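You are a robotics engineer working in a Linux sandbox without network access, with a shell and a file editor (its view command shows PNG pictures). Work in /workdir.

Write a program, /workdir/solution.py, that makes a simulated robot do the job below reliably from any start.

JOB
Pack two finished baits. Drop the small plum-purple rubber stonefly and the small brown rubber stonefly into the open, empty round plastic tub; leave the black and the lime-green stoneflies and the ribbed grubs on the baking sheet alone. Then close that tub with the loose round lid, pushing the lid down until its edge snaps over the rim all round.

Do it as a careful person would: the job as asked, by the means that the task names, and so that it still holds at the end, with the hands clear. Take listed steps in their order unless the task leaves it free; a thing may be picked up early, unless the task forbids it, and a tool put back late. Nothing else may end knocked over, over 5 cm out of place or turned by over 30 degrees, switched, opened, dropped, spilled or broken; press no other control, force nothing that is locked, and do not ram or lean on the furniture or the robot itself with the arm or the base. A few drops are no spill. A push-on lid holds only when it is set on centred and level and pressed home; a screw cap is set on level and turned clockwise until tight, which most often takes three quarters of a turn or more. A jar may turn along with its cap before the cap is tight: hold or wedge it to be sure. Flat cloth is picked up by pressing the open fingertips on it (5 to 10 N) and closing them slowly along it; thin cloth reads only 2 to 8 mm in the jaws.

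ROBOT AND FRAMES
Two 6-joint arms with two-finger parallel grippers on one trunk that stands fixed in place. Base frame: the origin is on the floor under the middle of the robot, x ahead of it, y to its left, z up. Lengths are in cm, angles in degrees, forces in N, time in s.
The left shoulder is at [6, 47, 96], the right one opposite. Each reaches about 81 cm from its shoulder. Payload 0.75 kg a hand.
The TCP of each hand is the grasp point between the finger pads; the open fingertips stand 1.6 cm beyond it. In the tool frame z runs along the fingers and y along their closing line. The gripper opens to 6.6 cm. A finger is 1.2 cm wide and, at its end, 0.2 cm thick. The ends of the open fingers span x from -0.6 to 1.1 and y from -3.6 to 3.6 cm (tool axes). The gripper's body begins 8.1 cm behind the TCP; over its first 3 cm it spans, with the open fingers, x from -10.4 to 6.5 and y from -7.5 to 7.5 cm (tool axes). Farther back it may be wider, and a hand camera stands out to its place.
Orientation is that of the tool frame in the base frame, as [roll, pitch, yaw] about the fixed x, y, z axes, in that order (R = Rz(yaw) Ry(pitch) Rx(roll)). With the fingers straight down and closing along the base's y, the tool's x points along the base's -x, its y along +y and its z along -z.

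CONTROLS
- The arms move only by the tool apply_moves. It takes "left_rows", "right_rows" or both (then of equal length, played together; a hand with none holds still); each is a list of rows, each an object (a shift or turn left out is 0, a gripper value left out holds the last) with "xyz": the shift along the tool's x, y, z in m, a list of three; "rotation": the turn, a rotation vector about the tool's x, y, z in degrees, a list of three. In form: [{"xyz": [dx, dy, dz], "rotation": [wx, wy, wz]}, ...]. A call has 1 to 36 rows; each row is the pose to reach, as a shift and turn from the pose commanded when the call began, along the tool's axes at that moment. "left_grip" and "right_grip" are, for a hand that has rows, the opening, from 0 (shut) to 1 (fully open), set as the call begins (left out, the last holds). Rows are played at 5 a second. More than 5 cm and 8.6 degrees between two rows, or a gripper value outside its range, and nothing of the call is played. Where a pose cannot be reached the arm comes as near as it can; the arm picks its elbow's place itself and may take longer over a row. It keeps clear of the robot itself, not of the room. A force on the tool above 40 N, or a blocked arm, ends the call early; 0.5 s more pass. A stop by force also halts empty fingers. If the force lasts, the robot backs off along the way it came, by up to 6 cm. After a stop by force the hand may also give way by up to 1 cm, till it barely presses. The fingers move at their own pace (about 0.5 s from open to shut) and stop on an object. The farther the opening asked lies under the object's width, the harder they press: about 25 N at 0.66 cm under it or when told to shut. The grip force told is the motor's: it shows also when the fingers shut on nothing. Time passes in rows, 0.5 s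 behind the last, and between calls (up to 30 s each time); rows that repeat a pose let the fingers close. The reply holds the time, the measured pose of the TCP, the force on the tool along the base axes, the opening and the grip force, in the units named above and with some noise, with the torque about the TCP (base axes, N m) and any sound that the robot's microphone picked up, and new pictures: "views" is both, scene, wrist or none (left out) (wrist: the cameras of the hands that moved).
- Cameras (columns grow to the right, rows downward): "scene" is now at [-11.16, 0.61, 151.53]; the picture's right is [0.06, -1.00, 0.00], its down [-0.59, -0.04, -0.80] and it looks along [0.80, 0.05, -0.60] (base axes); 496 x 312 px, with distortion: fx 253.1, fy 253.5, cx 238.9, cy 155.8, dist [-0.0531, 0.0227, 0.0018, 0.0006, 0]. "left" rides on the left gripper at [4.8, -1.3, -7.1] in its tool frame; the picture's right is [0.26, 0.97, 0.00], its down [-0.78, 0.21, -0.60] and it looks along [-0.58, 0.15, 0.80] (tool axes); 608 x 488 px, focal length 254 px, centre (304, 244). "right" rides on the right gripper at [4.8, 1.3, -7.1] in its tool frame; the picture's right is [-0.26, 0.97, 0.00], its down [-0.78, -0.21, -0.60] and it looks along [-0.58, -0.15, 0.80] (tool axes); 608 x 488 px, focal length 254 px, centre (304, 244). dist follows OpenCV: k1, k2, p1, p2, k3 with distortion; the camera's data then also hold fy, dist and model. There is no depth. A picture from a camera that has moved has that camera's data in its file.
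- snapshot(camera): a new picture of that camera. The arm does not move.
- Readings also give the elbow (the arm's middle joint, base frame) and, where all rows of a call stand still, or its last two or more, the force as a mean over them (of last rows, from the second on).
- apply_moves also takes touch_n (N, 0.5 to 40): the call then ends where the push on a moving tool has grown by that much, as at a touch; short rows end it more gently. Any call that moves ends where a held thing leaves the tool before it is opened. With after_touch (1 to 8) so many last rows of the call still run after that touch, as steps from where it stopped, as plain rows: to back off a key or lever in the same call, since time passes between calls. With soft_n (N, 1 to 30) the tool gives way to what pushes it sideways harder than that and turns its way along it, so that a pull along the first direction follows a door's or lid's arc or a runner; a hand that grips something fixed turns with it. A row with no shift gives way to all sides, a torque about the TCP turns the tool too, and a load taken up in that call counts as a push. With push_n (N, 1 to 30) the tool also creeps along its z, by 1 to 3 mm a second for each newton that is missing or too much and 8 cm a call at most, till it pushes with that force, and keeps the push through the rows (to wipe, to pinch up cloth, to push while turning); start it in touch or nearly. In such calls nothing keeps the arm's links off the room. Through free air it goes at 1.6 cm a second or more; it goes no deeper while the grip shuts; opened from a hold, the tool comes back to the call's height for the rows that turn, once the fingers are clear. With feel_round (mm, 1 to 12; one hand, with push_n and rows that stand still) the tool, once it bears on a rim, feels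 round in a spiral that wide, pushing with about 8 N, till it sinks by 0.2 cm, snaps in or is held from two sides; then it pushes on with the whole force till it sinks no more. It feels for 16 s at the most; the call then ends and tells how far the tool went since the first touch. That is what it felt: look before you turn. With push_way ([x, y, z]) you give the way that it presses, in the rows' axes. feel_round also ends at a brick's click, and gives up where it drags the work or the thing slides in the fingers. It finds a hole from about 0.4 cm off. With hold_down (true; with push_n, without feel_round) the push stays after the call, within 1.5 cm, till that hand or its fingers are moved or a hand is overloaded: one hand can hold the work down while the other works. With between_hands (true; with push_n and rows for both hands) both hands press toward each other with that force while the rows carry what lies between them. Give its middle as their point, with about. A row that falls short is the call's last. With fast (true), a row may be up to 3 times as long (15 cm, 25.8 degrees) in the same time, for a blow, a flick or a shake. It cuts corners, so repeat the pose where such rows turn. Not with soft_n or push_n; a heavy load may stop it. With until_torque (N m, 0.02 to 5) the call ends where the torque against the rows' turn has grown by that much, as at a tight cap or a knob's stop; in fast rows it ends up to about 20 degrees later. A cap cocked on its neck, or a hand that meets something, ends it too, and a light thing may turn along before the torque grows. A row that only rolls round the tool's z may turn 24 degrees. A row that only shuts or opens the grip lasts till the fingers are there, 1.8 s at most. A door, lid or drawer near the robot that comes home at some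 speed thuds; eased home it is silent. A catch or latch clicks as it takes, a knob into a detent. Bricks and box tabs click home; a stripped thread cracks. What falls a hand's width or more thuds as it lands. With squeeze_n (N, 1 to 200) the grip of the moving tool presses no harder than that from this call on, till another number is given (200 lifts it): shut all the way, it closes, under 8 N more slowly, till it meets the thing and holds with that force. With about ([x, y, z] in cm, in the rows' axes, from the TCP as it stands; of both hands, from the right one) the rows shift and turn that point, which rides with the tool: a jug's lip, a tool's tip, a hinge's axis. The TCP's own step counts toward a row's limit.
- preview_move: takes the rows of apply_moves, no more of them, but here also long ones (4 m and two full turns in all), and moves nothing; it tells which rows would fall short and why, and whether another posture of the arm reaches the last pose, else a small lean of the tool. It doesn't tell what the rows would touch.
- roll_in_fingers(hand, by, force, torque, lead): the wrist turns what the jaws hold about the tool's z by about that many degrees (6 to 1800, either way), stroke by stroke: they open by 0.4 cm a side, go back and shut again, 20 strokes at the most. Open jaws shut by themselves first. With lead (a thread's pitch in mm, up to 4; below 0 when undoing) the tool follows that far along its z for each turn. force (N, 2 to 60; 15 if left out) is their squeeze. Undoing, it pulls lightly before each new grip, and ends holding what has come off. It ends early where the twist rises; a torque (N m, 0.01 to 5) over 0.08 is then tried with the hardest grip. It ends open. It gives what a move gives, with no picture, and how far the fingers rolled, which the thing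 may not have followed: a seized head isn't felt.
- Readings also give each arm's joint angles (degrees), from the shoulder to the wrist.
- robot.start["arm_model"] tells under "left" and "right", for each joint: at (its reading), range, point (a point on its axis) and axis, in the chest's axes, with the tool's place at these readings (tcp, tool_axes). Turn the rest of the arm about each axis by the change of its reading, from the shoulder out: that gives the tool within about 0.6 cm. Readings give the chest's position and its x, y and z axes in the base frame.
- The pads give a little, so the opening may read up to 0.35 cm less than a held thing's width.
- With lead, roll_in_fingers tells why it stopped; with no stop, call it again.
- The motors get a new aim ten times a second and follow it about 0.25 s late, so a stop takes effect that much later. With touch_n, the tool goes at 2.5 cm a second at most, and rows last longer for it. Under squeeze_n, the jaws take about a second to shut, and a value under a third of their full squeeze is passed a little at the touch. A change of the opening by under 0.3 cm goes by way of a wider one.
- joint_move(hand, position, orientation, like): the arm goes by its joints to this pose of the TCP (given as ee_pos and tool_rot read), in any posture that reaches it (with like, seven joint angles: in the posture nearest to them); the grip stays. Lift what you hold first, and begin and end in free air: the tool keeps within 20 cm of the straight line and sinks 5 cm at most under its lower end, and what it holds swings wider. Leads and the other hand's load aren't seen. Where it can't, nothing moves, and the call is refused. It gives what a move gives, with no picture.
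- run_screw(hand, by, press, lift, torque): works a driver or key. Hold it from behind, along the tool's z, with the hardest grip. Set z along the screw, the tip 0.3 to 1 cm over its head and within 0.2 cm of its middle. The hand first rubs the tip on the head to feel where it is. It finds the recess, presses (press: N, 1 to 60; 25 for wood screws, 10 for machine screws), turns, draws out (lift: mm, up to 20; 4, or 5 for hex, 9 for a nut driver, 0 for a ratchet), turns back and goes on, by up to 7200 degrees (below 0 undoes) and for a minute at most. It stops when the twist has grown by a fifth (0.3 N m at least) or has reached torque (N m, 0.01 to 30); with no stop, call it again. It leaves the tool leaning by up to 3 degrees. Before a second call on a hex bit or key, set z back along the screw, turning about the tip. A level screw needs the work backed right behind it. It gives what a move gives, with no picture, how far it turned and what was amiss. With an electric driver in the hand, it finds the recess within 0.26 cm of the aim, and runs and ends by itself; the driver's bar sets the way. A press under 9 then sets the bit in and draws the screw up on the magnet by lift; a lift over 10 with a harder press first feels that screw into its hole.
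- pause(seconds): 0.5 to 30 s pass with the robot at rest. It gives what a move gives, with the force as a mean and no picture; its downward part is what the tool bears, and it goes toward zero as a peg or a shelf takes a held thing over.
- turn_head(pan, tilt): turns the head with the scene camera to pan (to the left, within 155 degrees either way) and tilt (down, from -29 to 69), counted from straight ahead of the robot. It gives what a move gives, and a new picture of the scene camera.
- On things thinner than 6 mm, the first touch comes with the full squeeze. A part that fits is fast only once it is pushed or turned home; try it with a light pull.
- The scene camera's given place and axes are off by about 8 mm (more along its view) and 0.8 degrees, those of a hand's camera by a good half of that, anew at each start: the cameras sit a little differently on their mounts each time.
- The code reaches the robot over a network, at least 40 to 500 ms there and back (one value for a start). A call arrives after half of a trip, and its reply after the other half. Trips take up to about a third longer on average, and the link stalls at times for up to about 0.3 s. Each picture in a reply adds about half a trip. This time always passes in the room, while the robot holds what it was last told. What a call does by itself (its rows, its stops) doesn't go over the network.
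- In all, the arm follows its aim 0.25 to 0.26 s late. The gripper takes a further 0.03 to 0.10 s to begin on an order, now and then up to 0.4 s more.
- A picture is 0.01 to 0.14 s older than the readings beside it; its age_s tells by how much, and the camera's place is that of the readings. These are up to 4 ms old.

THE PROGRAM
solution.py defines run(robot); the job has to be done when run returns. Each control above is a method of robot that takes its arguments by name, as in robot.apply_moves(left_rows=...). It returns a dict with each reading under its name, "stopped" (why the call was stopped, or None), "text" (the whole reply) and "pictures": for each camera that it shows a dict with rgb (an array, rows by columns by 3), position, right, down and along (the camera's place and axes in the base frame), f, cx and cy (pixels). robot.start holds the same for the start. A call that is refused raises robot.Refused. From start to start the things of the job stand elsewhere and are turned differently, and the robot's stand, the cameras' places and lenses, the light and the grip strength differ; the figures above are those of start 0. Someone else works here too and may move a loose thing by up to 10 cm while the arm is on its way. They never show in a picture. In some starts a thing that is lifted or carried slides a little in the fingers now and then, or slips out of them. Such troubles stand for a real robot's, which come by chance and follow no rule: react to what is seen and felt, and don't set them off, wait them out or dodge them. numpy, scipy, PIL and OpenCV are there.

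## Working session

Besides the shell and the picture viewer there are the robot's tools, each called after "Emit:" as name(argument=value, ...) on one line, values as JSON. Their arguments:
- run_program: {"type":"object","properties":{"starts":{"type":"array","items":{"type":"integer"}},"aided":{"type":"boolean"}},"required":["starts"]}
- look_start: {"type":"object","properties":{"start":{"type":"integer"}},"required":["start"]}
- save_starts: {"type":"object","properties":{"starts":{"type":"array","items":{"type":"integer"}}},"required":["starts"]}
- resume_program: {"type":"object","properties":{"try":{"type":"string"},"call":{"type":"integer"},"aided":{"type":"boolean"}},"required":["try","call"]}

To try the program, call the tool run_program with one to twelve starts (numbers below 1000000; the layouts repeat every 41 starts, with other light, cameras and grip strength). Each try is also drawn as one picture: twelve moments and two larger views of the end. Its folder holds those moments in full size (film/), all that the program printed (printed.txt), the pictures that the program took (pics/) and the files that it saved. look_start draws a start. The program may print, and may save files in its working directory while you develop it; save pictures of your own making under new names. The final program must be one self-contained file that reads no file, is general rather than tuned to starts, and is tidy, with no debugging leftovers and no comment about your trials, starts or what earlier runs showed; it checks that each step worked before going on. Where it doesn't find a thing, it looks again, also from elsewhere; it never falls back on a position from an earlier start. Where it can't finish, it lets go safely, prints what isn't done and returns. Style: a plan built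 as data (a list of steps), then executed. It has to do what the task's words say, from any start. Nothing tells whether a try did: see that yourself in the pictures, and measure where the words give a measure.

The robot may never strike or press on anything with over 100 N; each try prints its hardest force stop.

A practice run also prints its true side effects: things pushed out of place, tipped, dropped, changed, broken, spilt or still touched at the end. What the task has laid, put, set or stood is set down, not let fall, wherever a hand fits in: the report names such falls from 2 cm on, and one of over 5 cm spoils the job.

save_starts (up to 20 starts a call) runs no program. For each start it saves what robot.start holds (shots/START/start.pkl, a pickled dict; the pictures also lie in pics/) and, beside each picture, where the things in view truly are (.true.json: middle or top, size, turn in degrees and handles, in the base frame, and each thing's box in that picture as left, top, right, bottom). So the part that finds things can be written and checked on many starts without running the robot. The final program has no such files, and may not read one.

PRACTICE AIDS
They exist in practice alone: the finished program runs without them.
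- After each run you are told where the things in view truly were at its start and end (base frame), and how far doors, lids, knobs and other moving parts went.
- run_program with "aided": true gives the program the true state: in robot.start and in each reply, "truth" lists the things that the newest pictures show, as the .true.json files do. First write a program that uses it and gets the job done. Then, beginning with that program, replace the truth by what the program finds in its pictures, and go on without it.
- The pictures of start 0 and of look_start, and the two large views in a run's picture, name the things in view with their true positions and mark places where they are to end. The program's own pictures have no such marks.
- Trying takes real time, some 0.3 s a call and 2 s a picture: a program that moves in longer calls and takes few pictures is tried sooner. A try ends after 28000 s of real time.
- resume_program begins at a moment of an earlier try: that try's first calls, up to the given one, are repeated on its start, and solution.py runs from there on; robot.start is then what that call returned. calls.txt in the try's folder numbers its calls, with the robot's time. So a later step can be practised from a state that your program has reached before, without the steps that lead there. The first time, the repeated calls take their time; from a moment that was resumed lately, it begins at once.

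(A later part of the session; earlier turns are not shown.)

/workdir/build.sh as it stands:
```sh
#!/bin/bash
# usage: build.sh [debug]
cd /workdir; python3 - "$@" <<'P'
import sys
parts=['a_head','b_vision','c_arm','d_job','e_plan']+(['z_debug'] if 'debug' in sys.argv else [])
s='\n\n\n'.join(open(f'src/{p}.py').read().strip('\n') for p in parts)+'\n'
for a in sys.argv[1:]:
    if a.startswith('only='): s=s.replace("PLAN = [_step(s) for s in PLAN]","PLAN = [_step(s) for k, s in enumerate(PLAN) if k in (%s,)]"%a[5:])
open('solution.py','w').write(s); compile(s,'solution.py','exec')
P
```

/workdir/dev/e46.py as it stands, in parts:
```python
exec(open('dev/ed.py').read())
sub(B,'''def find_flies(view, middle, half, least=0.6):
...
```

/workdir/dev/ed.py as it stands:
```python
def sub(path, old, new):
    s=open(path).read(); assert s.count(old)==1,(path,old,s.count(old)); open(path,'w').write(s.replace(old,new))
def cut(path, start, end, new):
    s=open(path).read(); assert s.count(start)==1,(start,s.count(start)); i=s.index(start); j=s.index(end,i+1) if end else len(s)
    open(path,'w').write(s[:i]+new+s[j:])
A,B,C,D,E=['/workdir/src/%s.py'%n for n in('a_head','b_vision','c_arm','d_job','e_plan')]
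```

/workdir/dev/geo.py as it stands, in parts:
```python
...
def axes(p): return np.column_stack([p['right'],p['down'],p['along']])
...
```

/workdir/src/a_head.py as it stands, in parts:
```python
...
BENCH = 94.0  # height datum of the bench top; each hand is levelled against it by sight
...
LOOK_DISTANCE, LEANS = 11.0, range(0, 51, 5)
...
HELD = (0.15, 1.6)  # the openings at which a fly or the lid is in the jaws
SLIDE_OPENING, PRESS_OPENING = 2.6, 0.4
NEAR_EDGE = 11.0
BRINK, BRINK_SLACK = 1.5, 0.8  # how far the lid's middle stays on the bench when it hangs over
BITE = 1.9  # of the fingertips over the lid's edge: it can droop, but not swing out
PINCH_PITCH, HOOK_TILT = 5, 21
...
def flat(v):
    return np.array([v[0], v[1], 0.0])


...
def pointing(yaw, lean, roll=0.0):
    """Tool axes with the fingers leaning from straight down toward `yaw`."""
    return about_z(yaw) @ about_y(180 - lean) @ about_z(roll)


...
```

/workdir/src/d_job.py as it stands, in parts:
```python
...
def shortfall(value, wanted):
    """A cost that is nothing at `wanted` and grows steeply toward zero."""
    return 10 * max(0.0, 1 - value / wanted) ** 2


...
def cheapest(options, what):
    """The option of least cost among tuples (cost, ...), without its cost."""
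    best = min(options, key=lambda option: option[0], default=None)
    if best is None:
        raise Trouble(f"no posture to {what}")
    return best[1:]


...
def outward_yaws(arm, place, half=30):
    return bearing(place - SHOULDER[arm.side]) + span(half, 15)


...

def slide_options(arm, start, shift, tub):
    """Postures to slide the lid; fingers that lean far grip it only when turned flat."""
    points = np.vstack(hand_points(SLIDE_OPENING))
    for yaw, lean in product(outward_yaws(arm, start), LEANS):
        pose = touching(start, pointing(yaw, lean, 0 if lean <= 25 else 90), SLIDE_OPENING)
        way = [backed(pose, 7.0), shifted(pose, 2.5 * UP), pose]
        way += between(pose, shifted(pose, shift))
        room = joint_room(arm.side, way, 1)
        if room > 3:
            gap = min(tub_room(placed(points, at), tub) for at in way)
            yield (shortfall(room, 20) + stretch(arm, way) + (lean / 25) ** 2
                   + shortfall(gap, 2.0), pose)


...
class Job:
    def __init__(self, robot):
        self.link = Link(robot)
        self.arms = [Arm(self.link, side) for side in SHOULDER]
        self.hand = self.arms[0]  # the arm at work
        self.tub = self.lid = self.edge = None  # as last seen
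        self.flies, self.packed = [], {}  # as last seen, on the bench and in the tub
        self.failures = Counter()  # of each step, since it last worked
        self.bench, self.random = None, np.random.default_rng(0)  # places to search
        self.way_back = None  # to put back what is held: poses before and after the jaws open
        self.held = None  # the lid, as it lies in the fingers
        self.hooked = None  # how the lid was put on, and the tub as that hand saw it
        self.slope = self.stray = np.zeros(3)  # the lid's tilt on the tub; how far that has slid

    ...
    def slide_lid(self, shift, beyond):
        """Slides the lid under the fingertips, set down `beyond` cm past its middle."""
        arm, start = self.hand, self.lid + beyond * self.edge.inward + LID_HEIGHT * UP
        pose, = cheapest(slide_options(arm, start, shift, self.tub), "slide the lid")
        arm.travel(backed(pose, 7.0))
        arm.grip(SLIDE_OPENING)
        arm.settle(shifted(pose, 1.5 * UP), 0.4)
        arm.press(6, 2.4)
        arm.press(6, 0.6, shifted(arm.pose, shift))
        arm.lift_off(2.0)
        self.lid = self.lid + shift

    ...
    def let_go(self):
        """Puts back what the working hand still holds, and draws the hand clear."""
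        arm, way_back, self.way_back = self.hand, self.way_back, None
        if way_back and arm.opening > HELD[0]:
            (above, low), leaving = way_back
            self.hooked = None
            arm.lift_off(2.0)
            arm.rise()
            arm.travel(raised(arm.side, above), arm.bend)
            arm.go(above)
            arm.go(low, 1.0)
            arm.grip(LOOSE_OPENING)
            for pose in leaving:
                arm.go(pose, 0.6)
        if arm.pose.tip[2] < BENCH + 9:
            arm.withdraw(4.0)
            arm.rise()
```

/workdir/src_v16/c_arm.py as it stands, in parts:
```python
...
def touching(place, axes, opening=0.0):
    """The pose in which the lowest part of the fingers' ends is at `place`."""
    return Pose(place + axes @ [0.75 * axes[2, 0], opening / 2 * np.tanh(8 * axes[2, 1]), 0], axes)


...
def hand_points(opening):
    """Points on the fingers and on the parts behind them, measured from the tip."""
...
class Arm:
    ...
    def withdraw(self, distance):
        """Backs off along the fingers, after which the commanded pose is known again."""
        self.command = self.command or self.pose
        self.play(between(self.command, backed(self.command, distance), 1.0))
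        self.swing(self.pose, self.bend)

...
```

```bash
cd /workdir; cp -r src src_v17; cat > dev/e47.py <<'EOF'
exec(open('dev/ed.py').read())
sub(A,'''SLIDE_OPENING, PRESS_OPENING = 2.6, 0.4
''','''SLIDE_OPENING, PRESS_OPENING = 2.6, 0.4
# The leans at which the fingertips have a grip on the lid's top, with the roll that each needs.
SLIDING = {0: 0, 5: 0, 10: 0, 15: 0, 20: 0, 25: 0, 30: 90, 35: 90, 45: 90, 50: 90}
''')
sub(D,'''def slide_options(arm, start, shift, tub):
    """Postures to slide the lid; fingers that lean far grip it only when turned flat."""
    points = np.vstack(hand_points(SLIDE_OPENING))
    for yaw, lean in product(outward_yaws(arm, start), LEANS):
        pose = touching(start, pointing(yaw, lean, 0 if lean <= 25 else 90), SLIDE_OPENING)
''','''def slide_options(arm, start, shift, tub, leans):
    """Postures to slide the lid; one of the earlier `leans` may have slipped, and costs more."""
    points = np.vstack(hand_points(SLIDE_OPENING))
    for yaw, (lean, roll) in product(outward_yaws(arm, start), SLIDING.items()):
        pose = touching(start, pointing(yaw, lean, roll), SLIDE_OPENING)
''')
sub(D,'''                   + shortfall(gap, 2.0), pose)
''','''                   + shortfall(gap, 2.0) + leans[1:].count(lean), lean, pose)
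''')
sub(D,'''        pose, = cheapest(slide_options(arm, start, shift, self.tub), "slide the lid")
''','''        lean, pose = cheapest(slide_options(arm, start, shift, self.tub, self.leans),
                              "slide the lid")
        self.leans.append(lean)
''')
sub(D,'''        self.held = None  # the lid, as it lies in the fingers
''','''        self.leans = []  # of the fingers, at each slide so far
        self.held = None  # the lid, as it lies in the fingers
''')
sub(D,'leans[1:].count(lean)','leans.count(lean)')
EOF
python3 dev/e47.py && ./build.sh && python3 dev/lint.py; sed -n 286,345p src/d_job.py; python3 dev/sum.py runs/075_start255 runs/075_start270
```

```text
1505 lines
                        for shape in (TUB, LID))
            if not (tub and lid and lid.support > PLAIN
                    and flat_distance(tub.foot, lid.foot) > LID_RADIUS + 3):
                continue
            edge = find_front_edge(view, lid.foot, span(70, 1.0), 40)
            if edge:
                self.tub, self.lid, self.edge = tub.foot, lid.foot, edge
                self.flies = [fly for fly in find_flies(view, tub.foot, SEARCH_RADIUS, 0.45, LIT)
                              if self.depth_of(fly.place) > -1]
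                places, top, wood, seen = top_view(view, tub.foot, SEARCH_RADIUS, 0.5)
                wood *= seen & (np.exp(top[..., 0]) > LIT * view.wood_value)
                self.bench = places[(closed(wood, 8) > 0.5) & (self.depth_of(places) > 0)
                                    & (flat_distance(places, self.tub) > TUB_RADIUS)]
                return
        raise Trouble("the tub, the lid or the bench's edge is not to be seen")

    def find_fly(self, kind):
        """Looks closely at the likely places, then all over the bench round the tub."""
        likely = sorted(self.flies, key=lambda fly: flat_distance(fly.place, self.tub) / 50
                        - fly.score + 0.3 * (fly.kind != kind))[:3]
        unseen = self.bench
        for _ in range(SEARCH_LOOKS):
            if not likely and not len(unseen):
                break
            place = likely.pop(0).place if likely else search_place(unseen, self.tub, self.random)
            unseen = unseen[flat_distance(unseen, place) > 4]
            if not hover_options(self.arms, place):
                continue
            view = self.hover_over(place).look()
            seen = find_flies(view, at_height(place, BENCH), 14)
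            self.flies = seen + [fly for fly in self.flies if flat_distance(fly.place, place) > 4]
            fly = nearest([fly for fly in seen if fly.kind == kind], place)
            if fly:
                return fly
            view.hide(self.tub + circles(TUB[1] + TUB[0], 20))
            in_sight = view.sees(view.project(unseen[:, None] + circles(((1.5, 0),), 4))).all(1)
            unseen = unseen[~in_sight | (flat_distance(unseen, place) > 12)]
        raise Trouble(f"the {kind} stonefly is not to be seen")

    def see_fly_again(self, fly):
        """The fly in a new picture of the working hand."""
        seen = nearest([other for other in find_flies(self.hand.look(), fly.place, 3.0, 0.5)
                        if other.kind == fly.kind], fly.place)
        if seen is None or abs(wrap(seen.yaw - fly.yaw, 180)) > 30:
            raise Trouble(f"the {fly.kind} stonefly is no longer where it was")
        return seen

    def pick_fly(self, kind):
        """Sets the fingertips on the bench on both sides of the fly, shuts them and lifts it."""
        if kind in self.packed:
            return
        fly = self.find_fly(kind)
        arm, grasp = self.choose(grasp_options(self.arms, fly, self.tub), "grasp the fly")
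        above, across = backed(grasp, LOOK_DISTANCE), unit(flat(grasp.axes[:, 1]))
        self.bring(arm, above)
        fly = self.see_fly_again(fly)
        inland = np.clip(1.2 * fly.inland @ across, -0.7, 0.7) * across
        arm.grip(FLY_OPENING)
        for tries_left in (2, 1, 0):
            arm.settle(shifted(touching(fly.place + inland, grasp.axes), 3.0 * UP), 0.4)
075_start255 t379 <pick up the pl: the left arm was stopped: stopped in row 6 (left hand): the held> <pick up the pl: the jaws did not shut on the plum stonefly> <pick up the pl: the jaws did not shut on the plum stonefly> op0.73 0.0,0.0,2.7/0 m0.9 [-0.9 -0.1] stray [-0.3 0.3] SNAP P done
075_start270 t299 <pick up the pl: the plum stonefly is no longer where it was> <drop the brown: the brown stonefly is not to be seen in the tub> op0.71 0.0,0.0,2.7/0 m1.1 [-0.6 -0.3] stray [-0.5 0.5] SNAP P done
```

```bash
cd /workdir; cat runs/075_start255/printed.txt | head -60; cat dev/lg.sh; cat dev/rec.py; ls runs/075_start255 runs/075_start255/pics | head -80
```

```text
pick up the plum stonefly: the left arm was stopped: stopped in row 6 (left hand): the held thing left the tool; the commanded pose is now the measured one
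pick up the plum stonefly: the jaws did not shut on the plum stonefly
pick up the plum stonefly: the jaws did not shut on the plum stonefly
done
#!/bin/bash
# compact log view: lg.sh RUN fromCall toCall
awk -v a=$2 -v b=$3 '/^#/{n=substr($1,2)+0} n>=a&&n<=b' $1/log.txt | grep -v '^     err\|find_round ok\|mount_offset' | sed -e 's/  */ /g; s/\[ /[/g; s/\. / /g; s/ q \[[^]]*\]//; s/ [0-9.]*s$//; s/, /,/g; s/snapshot [a-z]* */S /; s/fit_round/fit/; s/find_flies/ff/; s/ t[0-9]* \([lr]\) / \1 /; s/_grip.: \(....\)[0-9]*/ \1/; s/; the commanded.*//; s/stopped in row/STOP/' | tr -d "{}'" | cut -c1-${W:-150}
import pickle,sys,time,json,os
exec(''.join(open('/workdir/src/'+f+'.py').read()+'\n' for f in('a_head','b_vision','c_arm','d_job')))
np.set_printoptions(precision=2,suppress=True,linewidth=200)
def load(run): return pickle.load(open(run+'/rec.pkl','rb'))
def view_of(r):
    v=View(dict(r['lens'],rgb=cv2.imdecode(r['png'],1)),r['position'],r['axes']); v.hidden=cv2.imdecode(r['hidden'],0); return v
def bgr(v): return np.ascontiguousarray(v.lens['rgb'][...,::-1])
def truth(r):
    T={}
    for t in r['truth'] or []:
        n=t['name']
        if n in('plum stonefly','brown stonefly'): T[n[:-9]]=t
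        elif n in('tub lid','bait tub'):
            z=t['centre'][2]
            if (n=='bait tub' and z==97.4 or n=='tub lid' and z==99.9) and not t.get('tilt'): continue
            T[n[-3:]]=t
    return T
def montage(ims,cols,scale,out='dev/a.png'):
    ims=[cv2.resize(i,None,fx=scale,fy=scale,interpolation=cv2.INTER_AREA if scale<1 else cv2.INTER_CUBIC) for i in ims]
    H=max(i.shape[0] for i in ims); W=max(i.shape[1] for i in ims); M=np.zeros((H*((len(ims)+cols-1)//cols),W*cols,3),np.uint8)
    for k,i in enumerate(ims): M[k//cols*H:k//cols*H+i.shape[0],k%cols*W:k%cols*W+i.shape[1]]=i
    cv2.imwrite(out,M)
def label(im,t): cv2.putText(im,str(t),(5,25),0,0.8,(0,255,255),2); return im
def overlay(v,shape,f,crop=True,zoom=2,text=''):
    im=cv2.resize(bgr(v),None,fx=zoom,fy=zoom,interpolation=cv2.INTER_CUBIC)
    uv=v.project(next(contours(v,shape,f.foot,f.axis)))
    P=lambda x:np.round(((x+0.5)*zoom-0.5)*8).astype(np.int32)
    for p in P(uv): cv2.circle(im,tuple(map(int,p)),6,(0,0,255),-1,cv2.LINE_AA,3)
    if crop:
        lo=np.maximum((uv.min(0)-15)*zoom,0).astype(int); hi=((uv.max(0)+15)*zoom).astype(int); im=im[lo[1]:hi[1],lo[0]:hi[0]].copy()
    return label(im,text)
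def strip(ims,height=None,width=2000,out='dev/a.png'):
    if height: ims=[cv2.resize(i,(max(1,i.shape[1]*height//i.shape[0]),height),interpolation=cv2.INTER_AREA) for i in ims]
    H=max(i.shape[0] for i in ims); rows=[[]]
    for i in ims:
        if sum(j.shape[1] for j in rows[-1])+i.shape[1]>width: rows.append([])
        rows[-1].append(i)
    W=max(sum(j.shape[1] for j in r) for r in rows); M=np.zeros((H*len(rows),W,3),np.uint8)
    for k,r in enumerate(rows):
        x=0
        for i in r: M[k*H:k*H+i.shape[0],x:x+i.shape[1]]=i; x+=i.shape[1]
    cv2.imwrite(out,M)
if __name__=='__main__':
    run,cols,scale=sys.argv[1],int(sys.argv[2]),float(sys.argv[3]); ns=list(map(int,sys.argv[4:])); ims={}
    for r in load(run):
        if r['n'] in ns and r['n'] not in ims:
            v=view_of(r); im=bgr(v)
            cv2.drawContours(im,cv2.findContours(v.hidden,cv2.RETR_LIST,cv2.CHAIN_APPROX_NONE)[0],-1,(0,255,0),1); ims[r['n']]=label(im,r['n'])
    montage(list(ims.values()),cols,scale)
runs/075_start255:
calls.txt
film
film.png
log.txt
pics
printed.txt
rec.pkl
solution.py

runs/075_start255/pics:
000_left.json
000_left.png
000_right.json
000_right.png
000_scene.json
000_scene.png
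006_scene.json
006_scene.png
009_left.json
009_left.png
011_left.json
011_left.png
014_left.json
014_left.png
016_left.json
016_left.png
020_left.json
020_left.png
036_scene.json
036_scene.png
040_left.json
040_left.png
042_left.json
042_left.png
045_left.json
045_left.png
048_left.json
048_left.png
061_scene.json
061_scene.png
065_left.json
065_left.png
067_left.json
067_left.png
070_left.json
070_left.png
073_left.json
073_left.png
085_scene.json
085_scene.png
089_left.json
089_left.png
091_left.json
091_left.png
094_left.json
094_left.png
097_left.json
097_left.png
109_left.json
109_left.png
118_left.json
118_left.png
120_left.json
120_left.png
123_left.json
123_left.png
126_left.json
126_left.png
138_left.json
138_left.png
147_left.json
147_left.png
150_right.json
150_right.png
163_right.json
163_right.png
165_right.json
165_right.png
178_right.json
```

```bash
cd /workdir; W=170 dev/lg.sh runs/075_start255 20 108; python3 dev/rec.py runs/075_start255 3 0.9 20 42 48 73 97 126
```

```text
#20 l r2 left 0.0 tip [51.97 13.84 94.07] op 0.69
#21 l r3 tip [51.74 13.86 95.6 ] op 0.69
#22 l r1 tip [51.83 13.8 96.17] op 0.69
#23 l jm tip [51.78 13.8 95.79] op 0.69
#24 l r7 tip [51.27 14.78 100.99] op 0.0 STOP 6 (left hand): the held thing left the tool
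!! TROUBLE the left arm was stopped: STOP 6 (left hand): the held thing left the tool
#25 l r4 tip [50.41 15.25 105.88] op 0.0
#26 l jm tip [50.43 15.2 105.48] op 0.0
#27 l r4 tip [44.76 19.31 110.19] op 0.0
== find the things
#28 l r16 tip [29.84 47 115.98] op 0.0
#29 turn_head None pl[52.0,9.7,94.3] y142 tub[41.5,12.4,97.0] t0 br[32.0,19.1,94.3] y58
 fit [40.91 11.72 94 ] axis [0.1 0 ] sup 0.88
 fit [46.45 -10.17 94 ] axis [0 -0.] sup 0.90
 find_front_edge [30.65 -10.17 94 ] 0.0
 ff [brown [31.7 18.5] y60 s0.87,plum [51.7 8.7] y150 s0.89]
== look into the tub
#30 l r18 tip [39.94 12.79 107.66] op 0.0
#31 l r2 left 1.0 tip [39.97 12.74 107.63] op 6.6
#32 S pl[52.0,9.7,94.3] y142 tub[41.5,12.4,97.0] t0 br[32.0,19.1,94.3] y58 lid[47.0,-10.0,94.6] t0
 fit [41.61 12.79 93.99] axis [-1.9 0.4] sup 0.68
 ff_in_tub 
== pick up the plum stonefly
#33 l r7 tip [48.18 11.56 104.02] op 6.6
#34 S pl[52.0,9.7,94.3] y142 tub[41.5,12.4,97.0] t0 br[32.0,19.1,94.3] y58 lid[47.0,-10.0,94.6] t0
 ff [plum [51.3 10.5] y150 s0.79]
#35 l r11 tip [50.08 17.44 102.48] op 6.6
#36 S pl[52.0,9.7,94.3] y142 tub[41.5,12.4,97.0] t0 br[32.0,19.1,94.3] y58 lid[47.0,-10.0,94.6] t0
 ff [plum [51.3 11.2] y140 s0.87]
#37 l r2 left 0.45 tip [50.12 17.42 102.52] op 2.98
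#38 l r7 tip [51.3 10.82 97.24] op 2.98
#39 S pl[52.0,9.7,94.3] y142 tub[41.5,12.4,97.0] t0 br[32.0,19.1,94.3] y58 lid[47.0,-10.0,94.6] t0
 ff [plum [51.1 11 ] y150 s0.85]
#40 l r4 tip [51.17 10.57 95.27] op 2.98
#41 l r13 push_n: 6 tip [51.24 10.49 94.11] op 3.08 [4.9,-0.1,11.1]
#42 l r2 tip [51.24 10.49 94.11] op 3.07
#43 l r2 left 0.0 tip [51.1 10.37 94.05] op 0.0
#44 l r2 left 0.46 tip [51.56 10.69 94.17] op 3.05
!! TROUBLE the jaws did not shut on the plum stonefly
#45 l r5 tip [50.71 12.76 94.77] op 3.08
#46 l jm tip [50.64 12.93 94.2 ] op 3.08
#47 l r7 tip [49.79 13.24 110.27] op 3.08
== find the things
#48 l r19 tip [29.85 47.03 116.11] op 3.08
#49 turn_head None pl[52.7,9.2,94.3] y158 tub[41.6,12.5,97.0] t0 br[32.0,19.1,94.3] y58
 fit [40.98 11.82 94 ] axis [0.1 0 ] sup 0.87
 fit [46.45 -10.18 94 ] axis [0 -0.] sup 0.90
 find_front_edge [30.65 -10.18 94 ] 0.0
 ff [brown [31.8 18.4] y50 s0.88,plum [52 8.5] y160 s0.90]
== look into the tub
#50 l r18 tip [40.41 12.35 107.73] op 3.08
#51 l r2 left 1.0 tip [40.51 12.26 107.79] op 6.6
#52 S pl[52.7,9.2,94.3] y158 tub[41.6,12.5,97.0] t0 br[32.0,19.1,94.3] y58 lid[47.0,-10.0,94.6] t0
 fit [41.71 12.92 94.03] axis [-1.7 -0.2] sup 0.79
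 ff_in_tub 
== pick up the plum stonefly
#53 l r7 tip [48.53 11.48 103.96] op 6.6
#54 S pl[52.7,9.2,94.3] y158 tub[41.6,12.5,97.0] t0 br[32.0,19.1,94.3] y58 lid[47.0,-10.0,94.6] t0
 ff [plum [52.1 9.9] y160 s0.90]
#55 l r9 tip [50.76 13.4 104.22] op 6.6
#56 S pl[52.7,9.2,94.3] y158 tub[41.6,12.5,97.0] t0 br[32.0,19.1,94.3] y58 lid[47.0,-10.0,94.6] t0
 ff [plum [52.3 10.1] y160 s0.92]
#57 l r2 left 0.45 tip [50.91 13.37 104.26] op 3.03
#58 l r7 tip [52.51 9.93 96.97] op 3.03
#59 S pl[52.7,9.2,94.3] y158 tub[41.6,12.5,97.0] t0 br[32.0,19.1,94.3] y58 lid[47.0,-10.0,94.6] t0
 ff [plum [52 9.9] y160 s0.92]
#60 l r4 tip [52.08 9.62 95.34] op 3.03
#61 l r13 push_n: 6 tip [52.04 9.61 94.09] op 3.02 [15.8,-10.0,11.8]
#62 l r2 tip [52.03 9.61 94.09] op 3.02
#63 l r2 left 0.0 tip [51.89 9.53 94.06] op 0.0
#64 l r2 left 0.45 tip [52.08 9.58 94.11] op 2.98
!! TROUBLE the jaws did not shut on the plum stonefly
#65 l r4 tip [51.17 10.84 95.4 ] op 3.02
#66 l jm tip [51.17 10.91 95.08] op 3.02
#67 l r8 tip [44.73 15.35 109.48] op 3.02
== find the things
#68 l r18 tip [29.7 47.01 116.01] op 3.02
#69 turn_head None pl[47.0,1.5,94.3] y-53 tub[40.6,12.7,97.0] t0 br[32.0,19.1,94.3] y58
 fit [40.03 11.98 94 ] axis [0.1 -0 ] sup 0.87
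 fit [46.45 -10.17 94 ] axis [0 -0.] sup 0.90
 find_front_edge [30.65 -10.17 94 ] 0.0
 ff [brown [31.9 18.5] y50 s0.89,plum [46.6 0.6] y130 s0.90]
== look into the tub
#70 l r18 tip [38.29 13.79 107.34] op 3.02
#71 l r2 left 1.0 tip [38.32 13.76 107.38] op 6.6
#72 S pl[47.0,1.5,94.3] y-53 tub[40.6,12.7,97.0] t0 br[32.0,19.1,94.3] y58 lid[47.0,-10.0,94.6] t0
 fit [40.6 13.14 94.02] axis [0.3 -0.2] sup 0.82
 ff_in_tub 
== pick up the plum stonefly
#73 l r8 tip [42.44 5.4 102.87] op 6.6
#74 S pl[47.0,1.5,94.3] y-53 tub[40.6,12.7,97.0] t0 br[32.0,19.1,94.3] y58 lid[47.0,-10.0,94.6] t0
 ff [plum [47.2 1.5] y130 s0.85]
#75 l r9 tip [42.71 3.11 103.93] op 6.6
#76 S pl[47.0,1.5,94.3] y-53 tub[40.6,12.7,97.0] t0 br[32.0,19.1,94.3] y58 lid[47.0,-10.0,94.6] t0
 ff [plum [47.5 1.4] y130 s0.88]
#77 l r2 left 0.45 tip [42.67 3.06 103.94] op 2.99
#78 l r7 tip [47.74 1.36 97.15] op 2.99
#79 S pl[47.0,1.5,94.3] y-53 tub[40.6,12.7,97.0] t0 br[32.0,19.1,94.3] y58 lid[47.0,-10.0,94.6] t0
 ff [plum [47.3 1 ] y130 s0.88]
#80 l r4 tip [47.66 1.02 95.27] op 2.99
#81 l r13 push_n: 6 tip [47.71 0.89 94.25] op 2.9 [8.8,-13.0,17.9]
#82 l r2 tip [47.71 0.91 94.26] op 2.95
#83 l r2 left 0.0 tip [47.46 0.68 94.26] op 0.67
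#84 l r3 tip [47.47 0.97 95.41] op 0.67
#85 l r1 tip [47.5 0.99 96.21] op 0.67
#86 l jm tip [47.45 1.06 95.77] op 0.67
#87 l r7 tip [42.77 3.21 104.03] op 0.67
== drop the plum stonefly
#88 l r8 tip [39.97 13.59 107.93] op 0.67
#89 S pl[39.5,14.0,108.3] y-49 tub[40.6,12.7,97.0] t0 br[32.0,19.1,94.3] y58 lid[47.0,-10.0,94.6] t0
 fit [40.92 13.04 94 ] axis [-2.3 0.5] sup 0.67
#90 l r6 tip [41.5 12.57 101.32] op 0.67
#91 l r10 tip [41.44 12.59 95.15] op 0.67
#92 l r2 left 0.24 tip [41.51 12.67 95.03] op 1.57
#93 l r10 tip [41.33 12.52 101.56] op 1.57
#94 l r6 tip [39.88 13.65 108.24] op 1.57
#95 l r4 tip [40.38 13.66 107.77] op 1.57
#96 l r2 left 1.0 tip [40.42 13.6 107.78] op 6.61
#97 S pl[40.8,13.1,94.7] y-50 tub[40.6,12.7,97.0] t0 br[32.0,19.1,94.3] y58 lid[47.0,-10.0,94.6] t0
 fit [40.85 13.01 94 ] axis [-1.8 0.3] sup 0.81
 ff_in_tub plum: [0.3 0.3 0.7]
== pick up the brown stonefly
#98 l r8 tip [31.79 18.51 105.02] op 6.61
#99 S pl[40.8,13.1,94.7] y-50 tub[40.6,12.7,97.0] t0 br[32.0,19.1,94.3] y58 lid[47.0,-10.0,94.6] t0
 ff [brown [32.5 20 ] y60 s0.86]
#100 l r14 tip [33.61 23.64 104.33] op 6.61
#101 S pl[40.8,13.1,94.7] y-50 tub[40.6,12.7,97.0] t0 br[32.0,19.1,94.3] y58 lid[47.0,-10.0,94.6] t0
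 ff [brown [32.5 20.4] y70 s0.81]
#102 l r2 left 0.45 tip [33.6 23.66 104.24] op 2.98
#103 l r7 tip [32.93 20.04 97.06] op 2.98
#104 S pl[40.8,13.1,94.7] y-50 tub[40.6,12.7,97.0] t0 br[32.0,19.1,94.3] y58 lid[47.0,-10.0,94.6] t0
 ff [brown [32.4 20.2] y60 s0.82]
#105 l r4 tip [32.74 19.68 95.35] op 2.98
#106 l r13 push_n: 6 tip [32.74 19.63 94.09] op 3.12 [4.9,0.8,20.1]
#107 l r2 tip [32.69 19.65 94.09] op 3.02
#108 l r2 left 0.0 tip [32.58 19.66 94.05] op 0.64
```

View /workdir/dev/a.png

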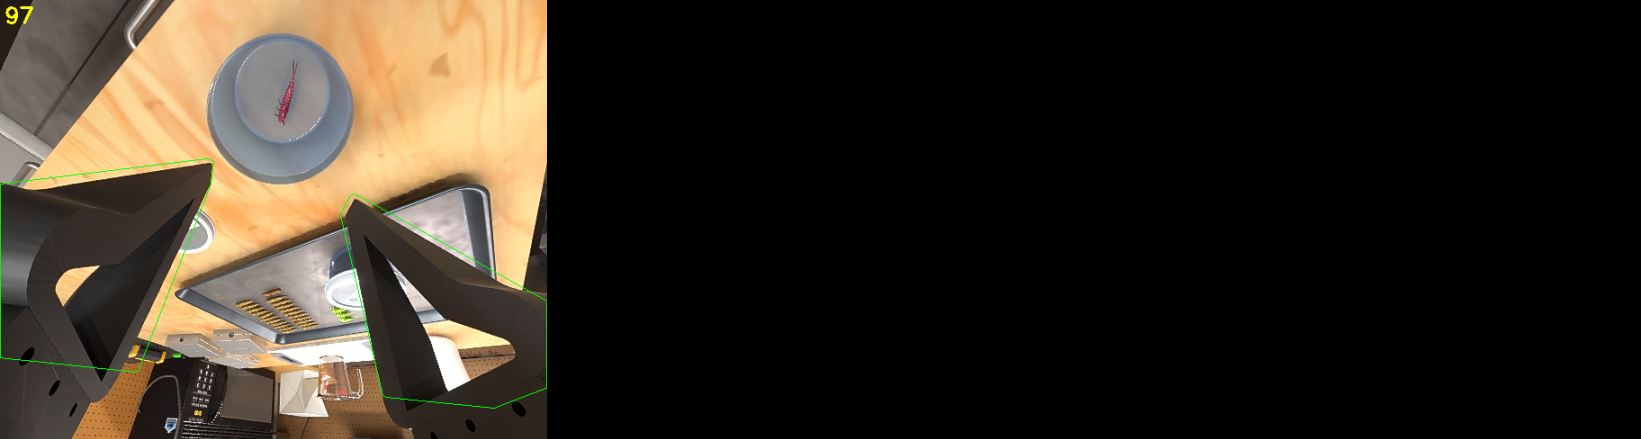

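```bash
cd /workdir; python3 dev/rec.py runs/075_start255 3 0.9 34 36 39 56 59 79; W=170 dev/lg.sh runs/075_start255 8 19; sed -n 40,80p runs/075_start255/calls.txt | cut -c1-200
```

```text
#8 l r8 tip [31.7 18.49 105.1 ] op 6.62
#9 S pl[52.5,13.5,94.3] y-157 tub[41.6,12.4,97.0] t0 br[32.0,19.1,94.3] y58 lid[47.0,-10.0,94.6] t0
 ff [brown [32.4 19.9] y60 s0.86]
#10 l r10 tip [47.32 20.67 104.71] op 6.62
#11 S pl[52.5,13.5,94.3] y-157 tub[41.6,12.4,97.0] t0 br[32.0,19.1,94.3] y58 lid[47.0,-10.0,94.6] t0
 ff [plum [52.4 14.3] y20 s0.86]
#12 l r6 tip [50.77 15.29 104.86] op 6.62
#13 S pl[52.5,13.5,94.3] y-157 tub[41.6,12.4,97.0] t0 br[32.0,19.1,94.3] y58 lid[47.0,-10.0,94.6] t0
 ff [plum [52 13.7] y30 s0.83]
#14 l r2 left 0.45 tip [50.73 15.29 104.84] op 3.0
#15 l r8 tip [52.11 13.61 97.06] op 3.0
#16 S pl[52.5,13.5,94.3] y-157 tub[41.6,12.4,97.0] t0 br[32.0,19.1,94.3] y58 lid[47.0,-10.0,94.6] t0
 ff [plum [51.7 13.6] y20 s0.84]
#17 l r4 tip [51.89 13.66 95.3 ] op 3.0
#18 l r13 push_n: 6 tip [51.86 13.65 94.06] op 3.02 [17.5,-12.4,13.4]
#19 l r2 tip [51.85 13.65 94.06] op 2.98
40 76.9 s apply_moves
41 80.1 s apply_moves
42 81.2 s apply_moves
43 83.0 s apply_moves
44 84.3 s apply_moves
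45 86.0 s apply_moves
46 86.9 s joint_move
47 89.0 s apply_moves
48 93.4 s apply_moves
49 94.6 s turn_head
50 102.8 s apply_moves
51 104.1 s apply_moves
52 104.3 s snapshot
53 107.2 s apply_moves
54 107.4 s snapshot
55 111.2 s apply_moves
56 111.3 s snapshot
57 113.0 s apply_moves
58 115.1 s apply_moves
59 115.3 s snapshot
60 117.0 s apply_moves
61 120.3 s apply_moves
62 121.3 s apply_moves
63 123.2 s apply_moves
64 124.4 s apply_moves
65 125.8 s apply_moves
66 126.7 s joint_move
67 129.0 s apply_moves
68 133.3 s apply_moves
69 134.4 s turn_head
70 142.8 s apply_moves
71 144.0 s apply_moves
72 144.2 s snapshot
73 147.4 s apply_moves
74 147.6 s snapshot
75 151.8 s apply_moves
76 151.9 s snapshot
77 153.7 s apply_moves
78 155.8 s apply_moves
79 155.9 s snapshot
80 157.6 s apply_moves
```

View /workdir/dev/a.png

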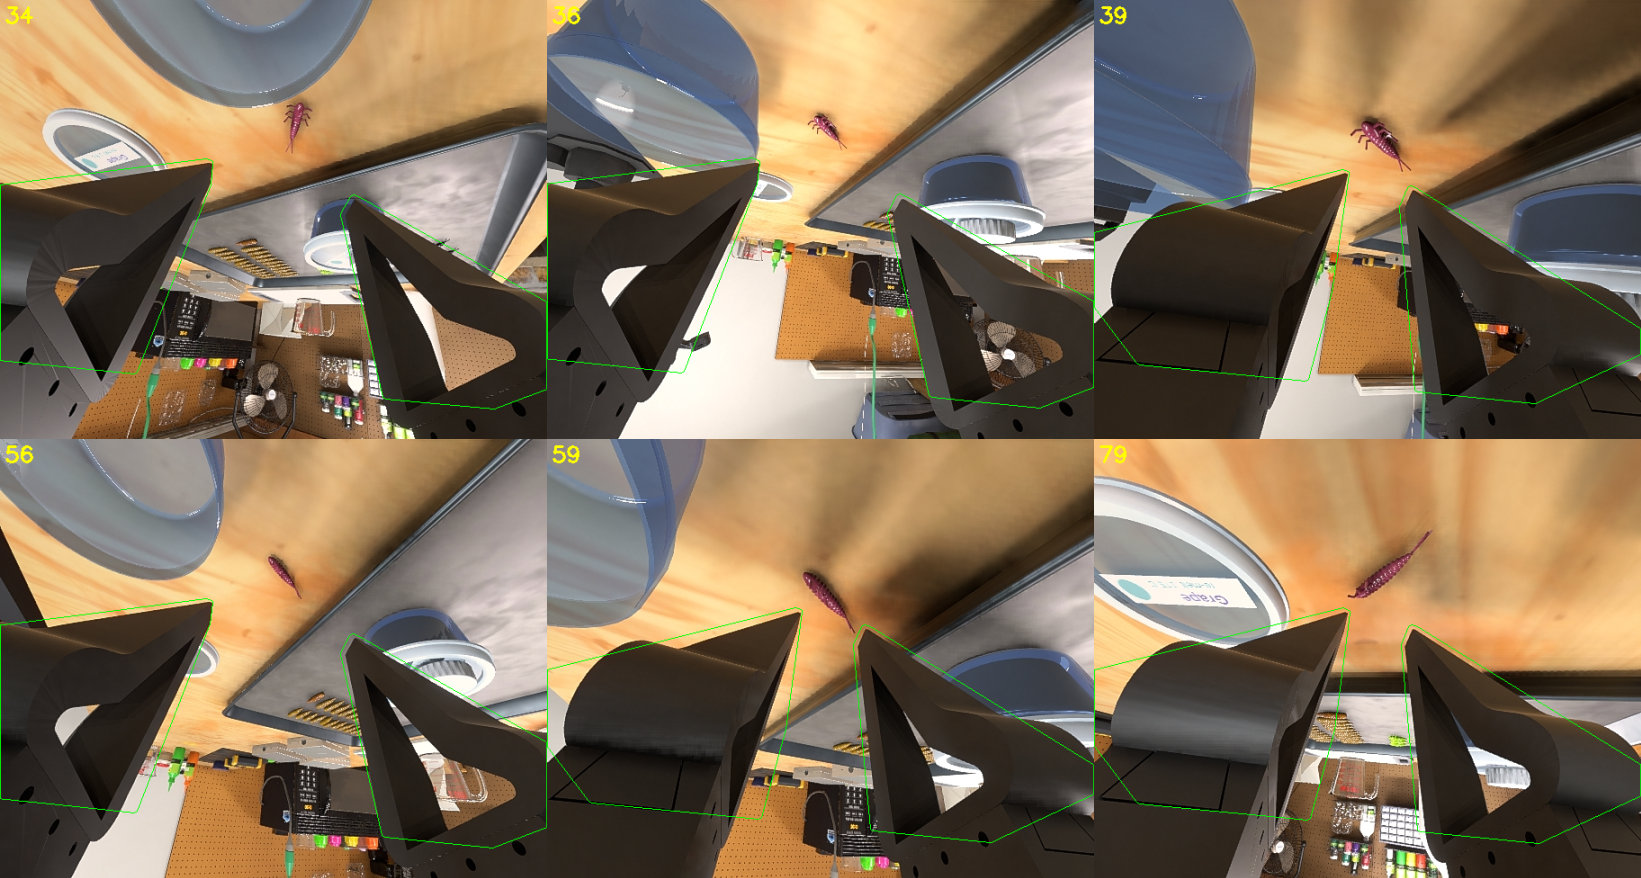

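```bash
cd /workdir; grep -n "TROUBLE\|^==" runs/075_start270/log.txt | head -30; grep -n -B32 -A14 "not to be seen in the tub" runs/075_start270/log.txt | grep -v "   err\|find_round ok\|mount_offset" | sed -e 's/  */ /g' | cut -c1-170
```

```text
1:== find the things
15:== look into the tub
23:== pick up the plum stonefly
39:!! TROUBLE the plum stonefly is no longer where it was
43:== find the things
53:== look into the tub
62:== pick up the plum stonefly
91:== drop the plum stonefly
113:== pick up the brown stonefly
139:== drop the brown stonefly
161:!! TROUBLE the brown stonefly is not to be seen in the tub
162:== find the things
172:== look into the tub
180:== pick up the plum stonefly
181:== drop the plum stonefly
182:== pick up the brown stonefly
183:== drop the brown stonefly
184:== slide the lid near the edge
201:== slide the lid over the edge
234:== pinch the lid
257:== hook the lid on the tub
286:== let the lid down
300:== look at the lid
313:== level the lid
314:== keep the tub in its place
315:== press the lid home
129-#58 t112 l r4 tip [44.36 13.89 95.42] op 3.02 q [-46. 28. 68. 15. 80. -79.]
131-#59 t115 l r13 {'push_n': 6} tip [44.51 13.88 94.15] op 3.04 [9.9, -12.3, 12.0] q [-46. 27. 72. 15. 75. -80.]
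132-#60 t116 l r2 tip [44.5 13.88 94.16] op 3.04 q [-46. 27. 72. 15. 75. -80.]
133-#61 t118 l r2 {'left_grip': 0.0} tip [44.44 13.94 94.1 ] op 0.63 q [-46. 27. 73. 15. 75. -80.]
134-#62 t120 l r3 tip [44.37 14.06 95.24] op 0.59 q [-46. 27. 71. 15. 78. -79.]
135-#63 t120 l r1 tip [44.39 14.03 95.99] op 0.59 q [-46. 27. 69. 15. 80. -79.]
136-#64 t121 l jm tip [44.4 14.01 95.78] op 0.59 q [-46. 27. 69. 15. 80. -79.]
137-#65 t123 l r7 tip [ 41.85 12.71 104.31] op 0.66 q [-50. 27. 53. 15. 97. -77.]
139-== drop the brown stonefly
140-#66 t127 l r18 tip [ 41.75 -2.89 105.37] op 0.66 q [-54. 21. 71. 0. 42. -0.]
142-#67 snapshot left pl[47.2, -8.6, 94.7] y131 tub[45.2, -7.5, 97.0] t0 br[41.9, -2.2, 105.6] y130 lid[42.0, -25.0, 94.6] t0
143- fit_round [45.21 -7.63 94.08] axis [-2.9 -1.2] sup 0.82 0.5s
145-#68 t130 l r7 tip [ 45.78 -8.36 101.46] op 0.61 q [-54. 37. 51. 0. 45. 0.]
147-#69 t132 l r6 tip [45.94 -7.94 98.46] op 0.61 q [-54. 37. 58. 0. 39. 0.]
149-#70 t133 l r2 {'left_grip': 0.24242424242424246} tip [45.95 -7.92 98.51] op 1.61 q [-54. 37. 58. 1. 40. 0.]
150-#71 t135 l r6 tip [ 45.62 -8.07 101.65] op 1.61 q [-54. 37. 52. 0. 45. 0.]
152-#72 t137 l r6 tip [ 41.9 -3.02 105.44] op 1.61 q [-54. 21. 71. -0. 42. 0.]
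154-#73 t138 l r4 tip [ 41.68 -2.74 105.13] op 1.61 q [-54. 21. 72. 0. 42. -0.]
156-#74 t140 l r2 {'left_grip': 1.0} tip [ 41.67 -2.72 105.13] op 6.57 q [-54. 21. 72. 0. 42. -0.]
157-#75 snapshot left pl[47.2, -8.6, 94.7] y131 tub[45.2, -7.5, 97.0] t0 br[44.2, -4.9, 94.7] y-37 lid[42.0, -25.0, 94.6] t0
158- fit_round [45.18 -7.65 94.07] axis [-2.9 -1.2] sup 0.84 0.3s
160- find_flies_in_tub {'plum': '[ 2.5 -1.9 0.7]'} 0.0s
161:!! TROUBLE the brown stonefly is not to be seen in the tub
162-== find the things
163-#76 t146 l r24 tip [ 29.76 47.18 116.18] op 6.57 q [ 0. -18. 86. 0. 113. 0.]
165-#77 turn_head None pl[47.2, -8.6, 94.7] y131 tub[45.2, -7.5, 97.0] t0 br[44.2, -4.9, 94.7] y-37 lid[42.0, -25.0, 94.6] t0
166- fit_round [43.38 -7.07 94. ] axis [0. 0.] sup 0.78 0.3s
168- fit_round [ 40.64 -24.56 94. ] axis [-0. 0.1] sup 0.81 0.3s
170- find_front_edge [ 24.64 -24.56 94. ] 0.0 1.6s
171- find_flies [] 0.9s
172-== look into the tub
173-#78 t155 r r20 tip [ 41.61 -8.55 107.58] op 6.59 q [47. 20. 59. -0. 81. 0.]
175-#79 snapshot right pl[47.2, -8.6, 94.7] y131 tub[45.2, -7.5, 97.0] t0 br[44.2, -4.9, 94.7] y-37 lid[42.0, -25.0, 94.6] t0
```

```bash
cd /workdir; cat > dev/e48.py <<'EOF'
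exec(open('dev/ed.py').read())
sub(D,'''        if arm.pose.tip[2] < BENCH + 9:
            arm.withdraw(4.0)
''','''        sunk = BENCH + 9 - arm.pose.tip[2]
        if sunk > 0:
            arm.withdraw(max(4.0, -sunk * arm.pose.axes[2, 2]))
''')
EOF
python3 dev/e48.py && ./build.sh && python3 dev/lint.py && ./build.sh debug
```

```text
1506 lines
```

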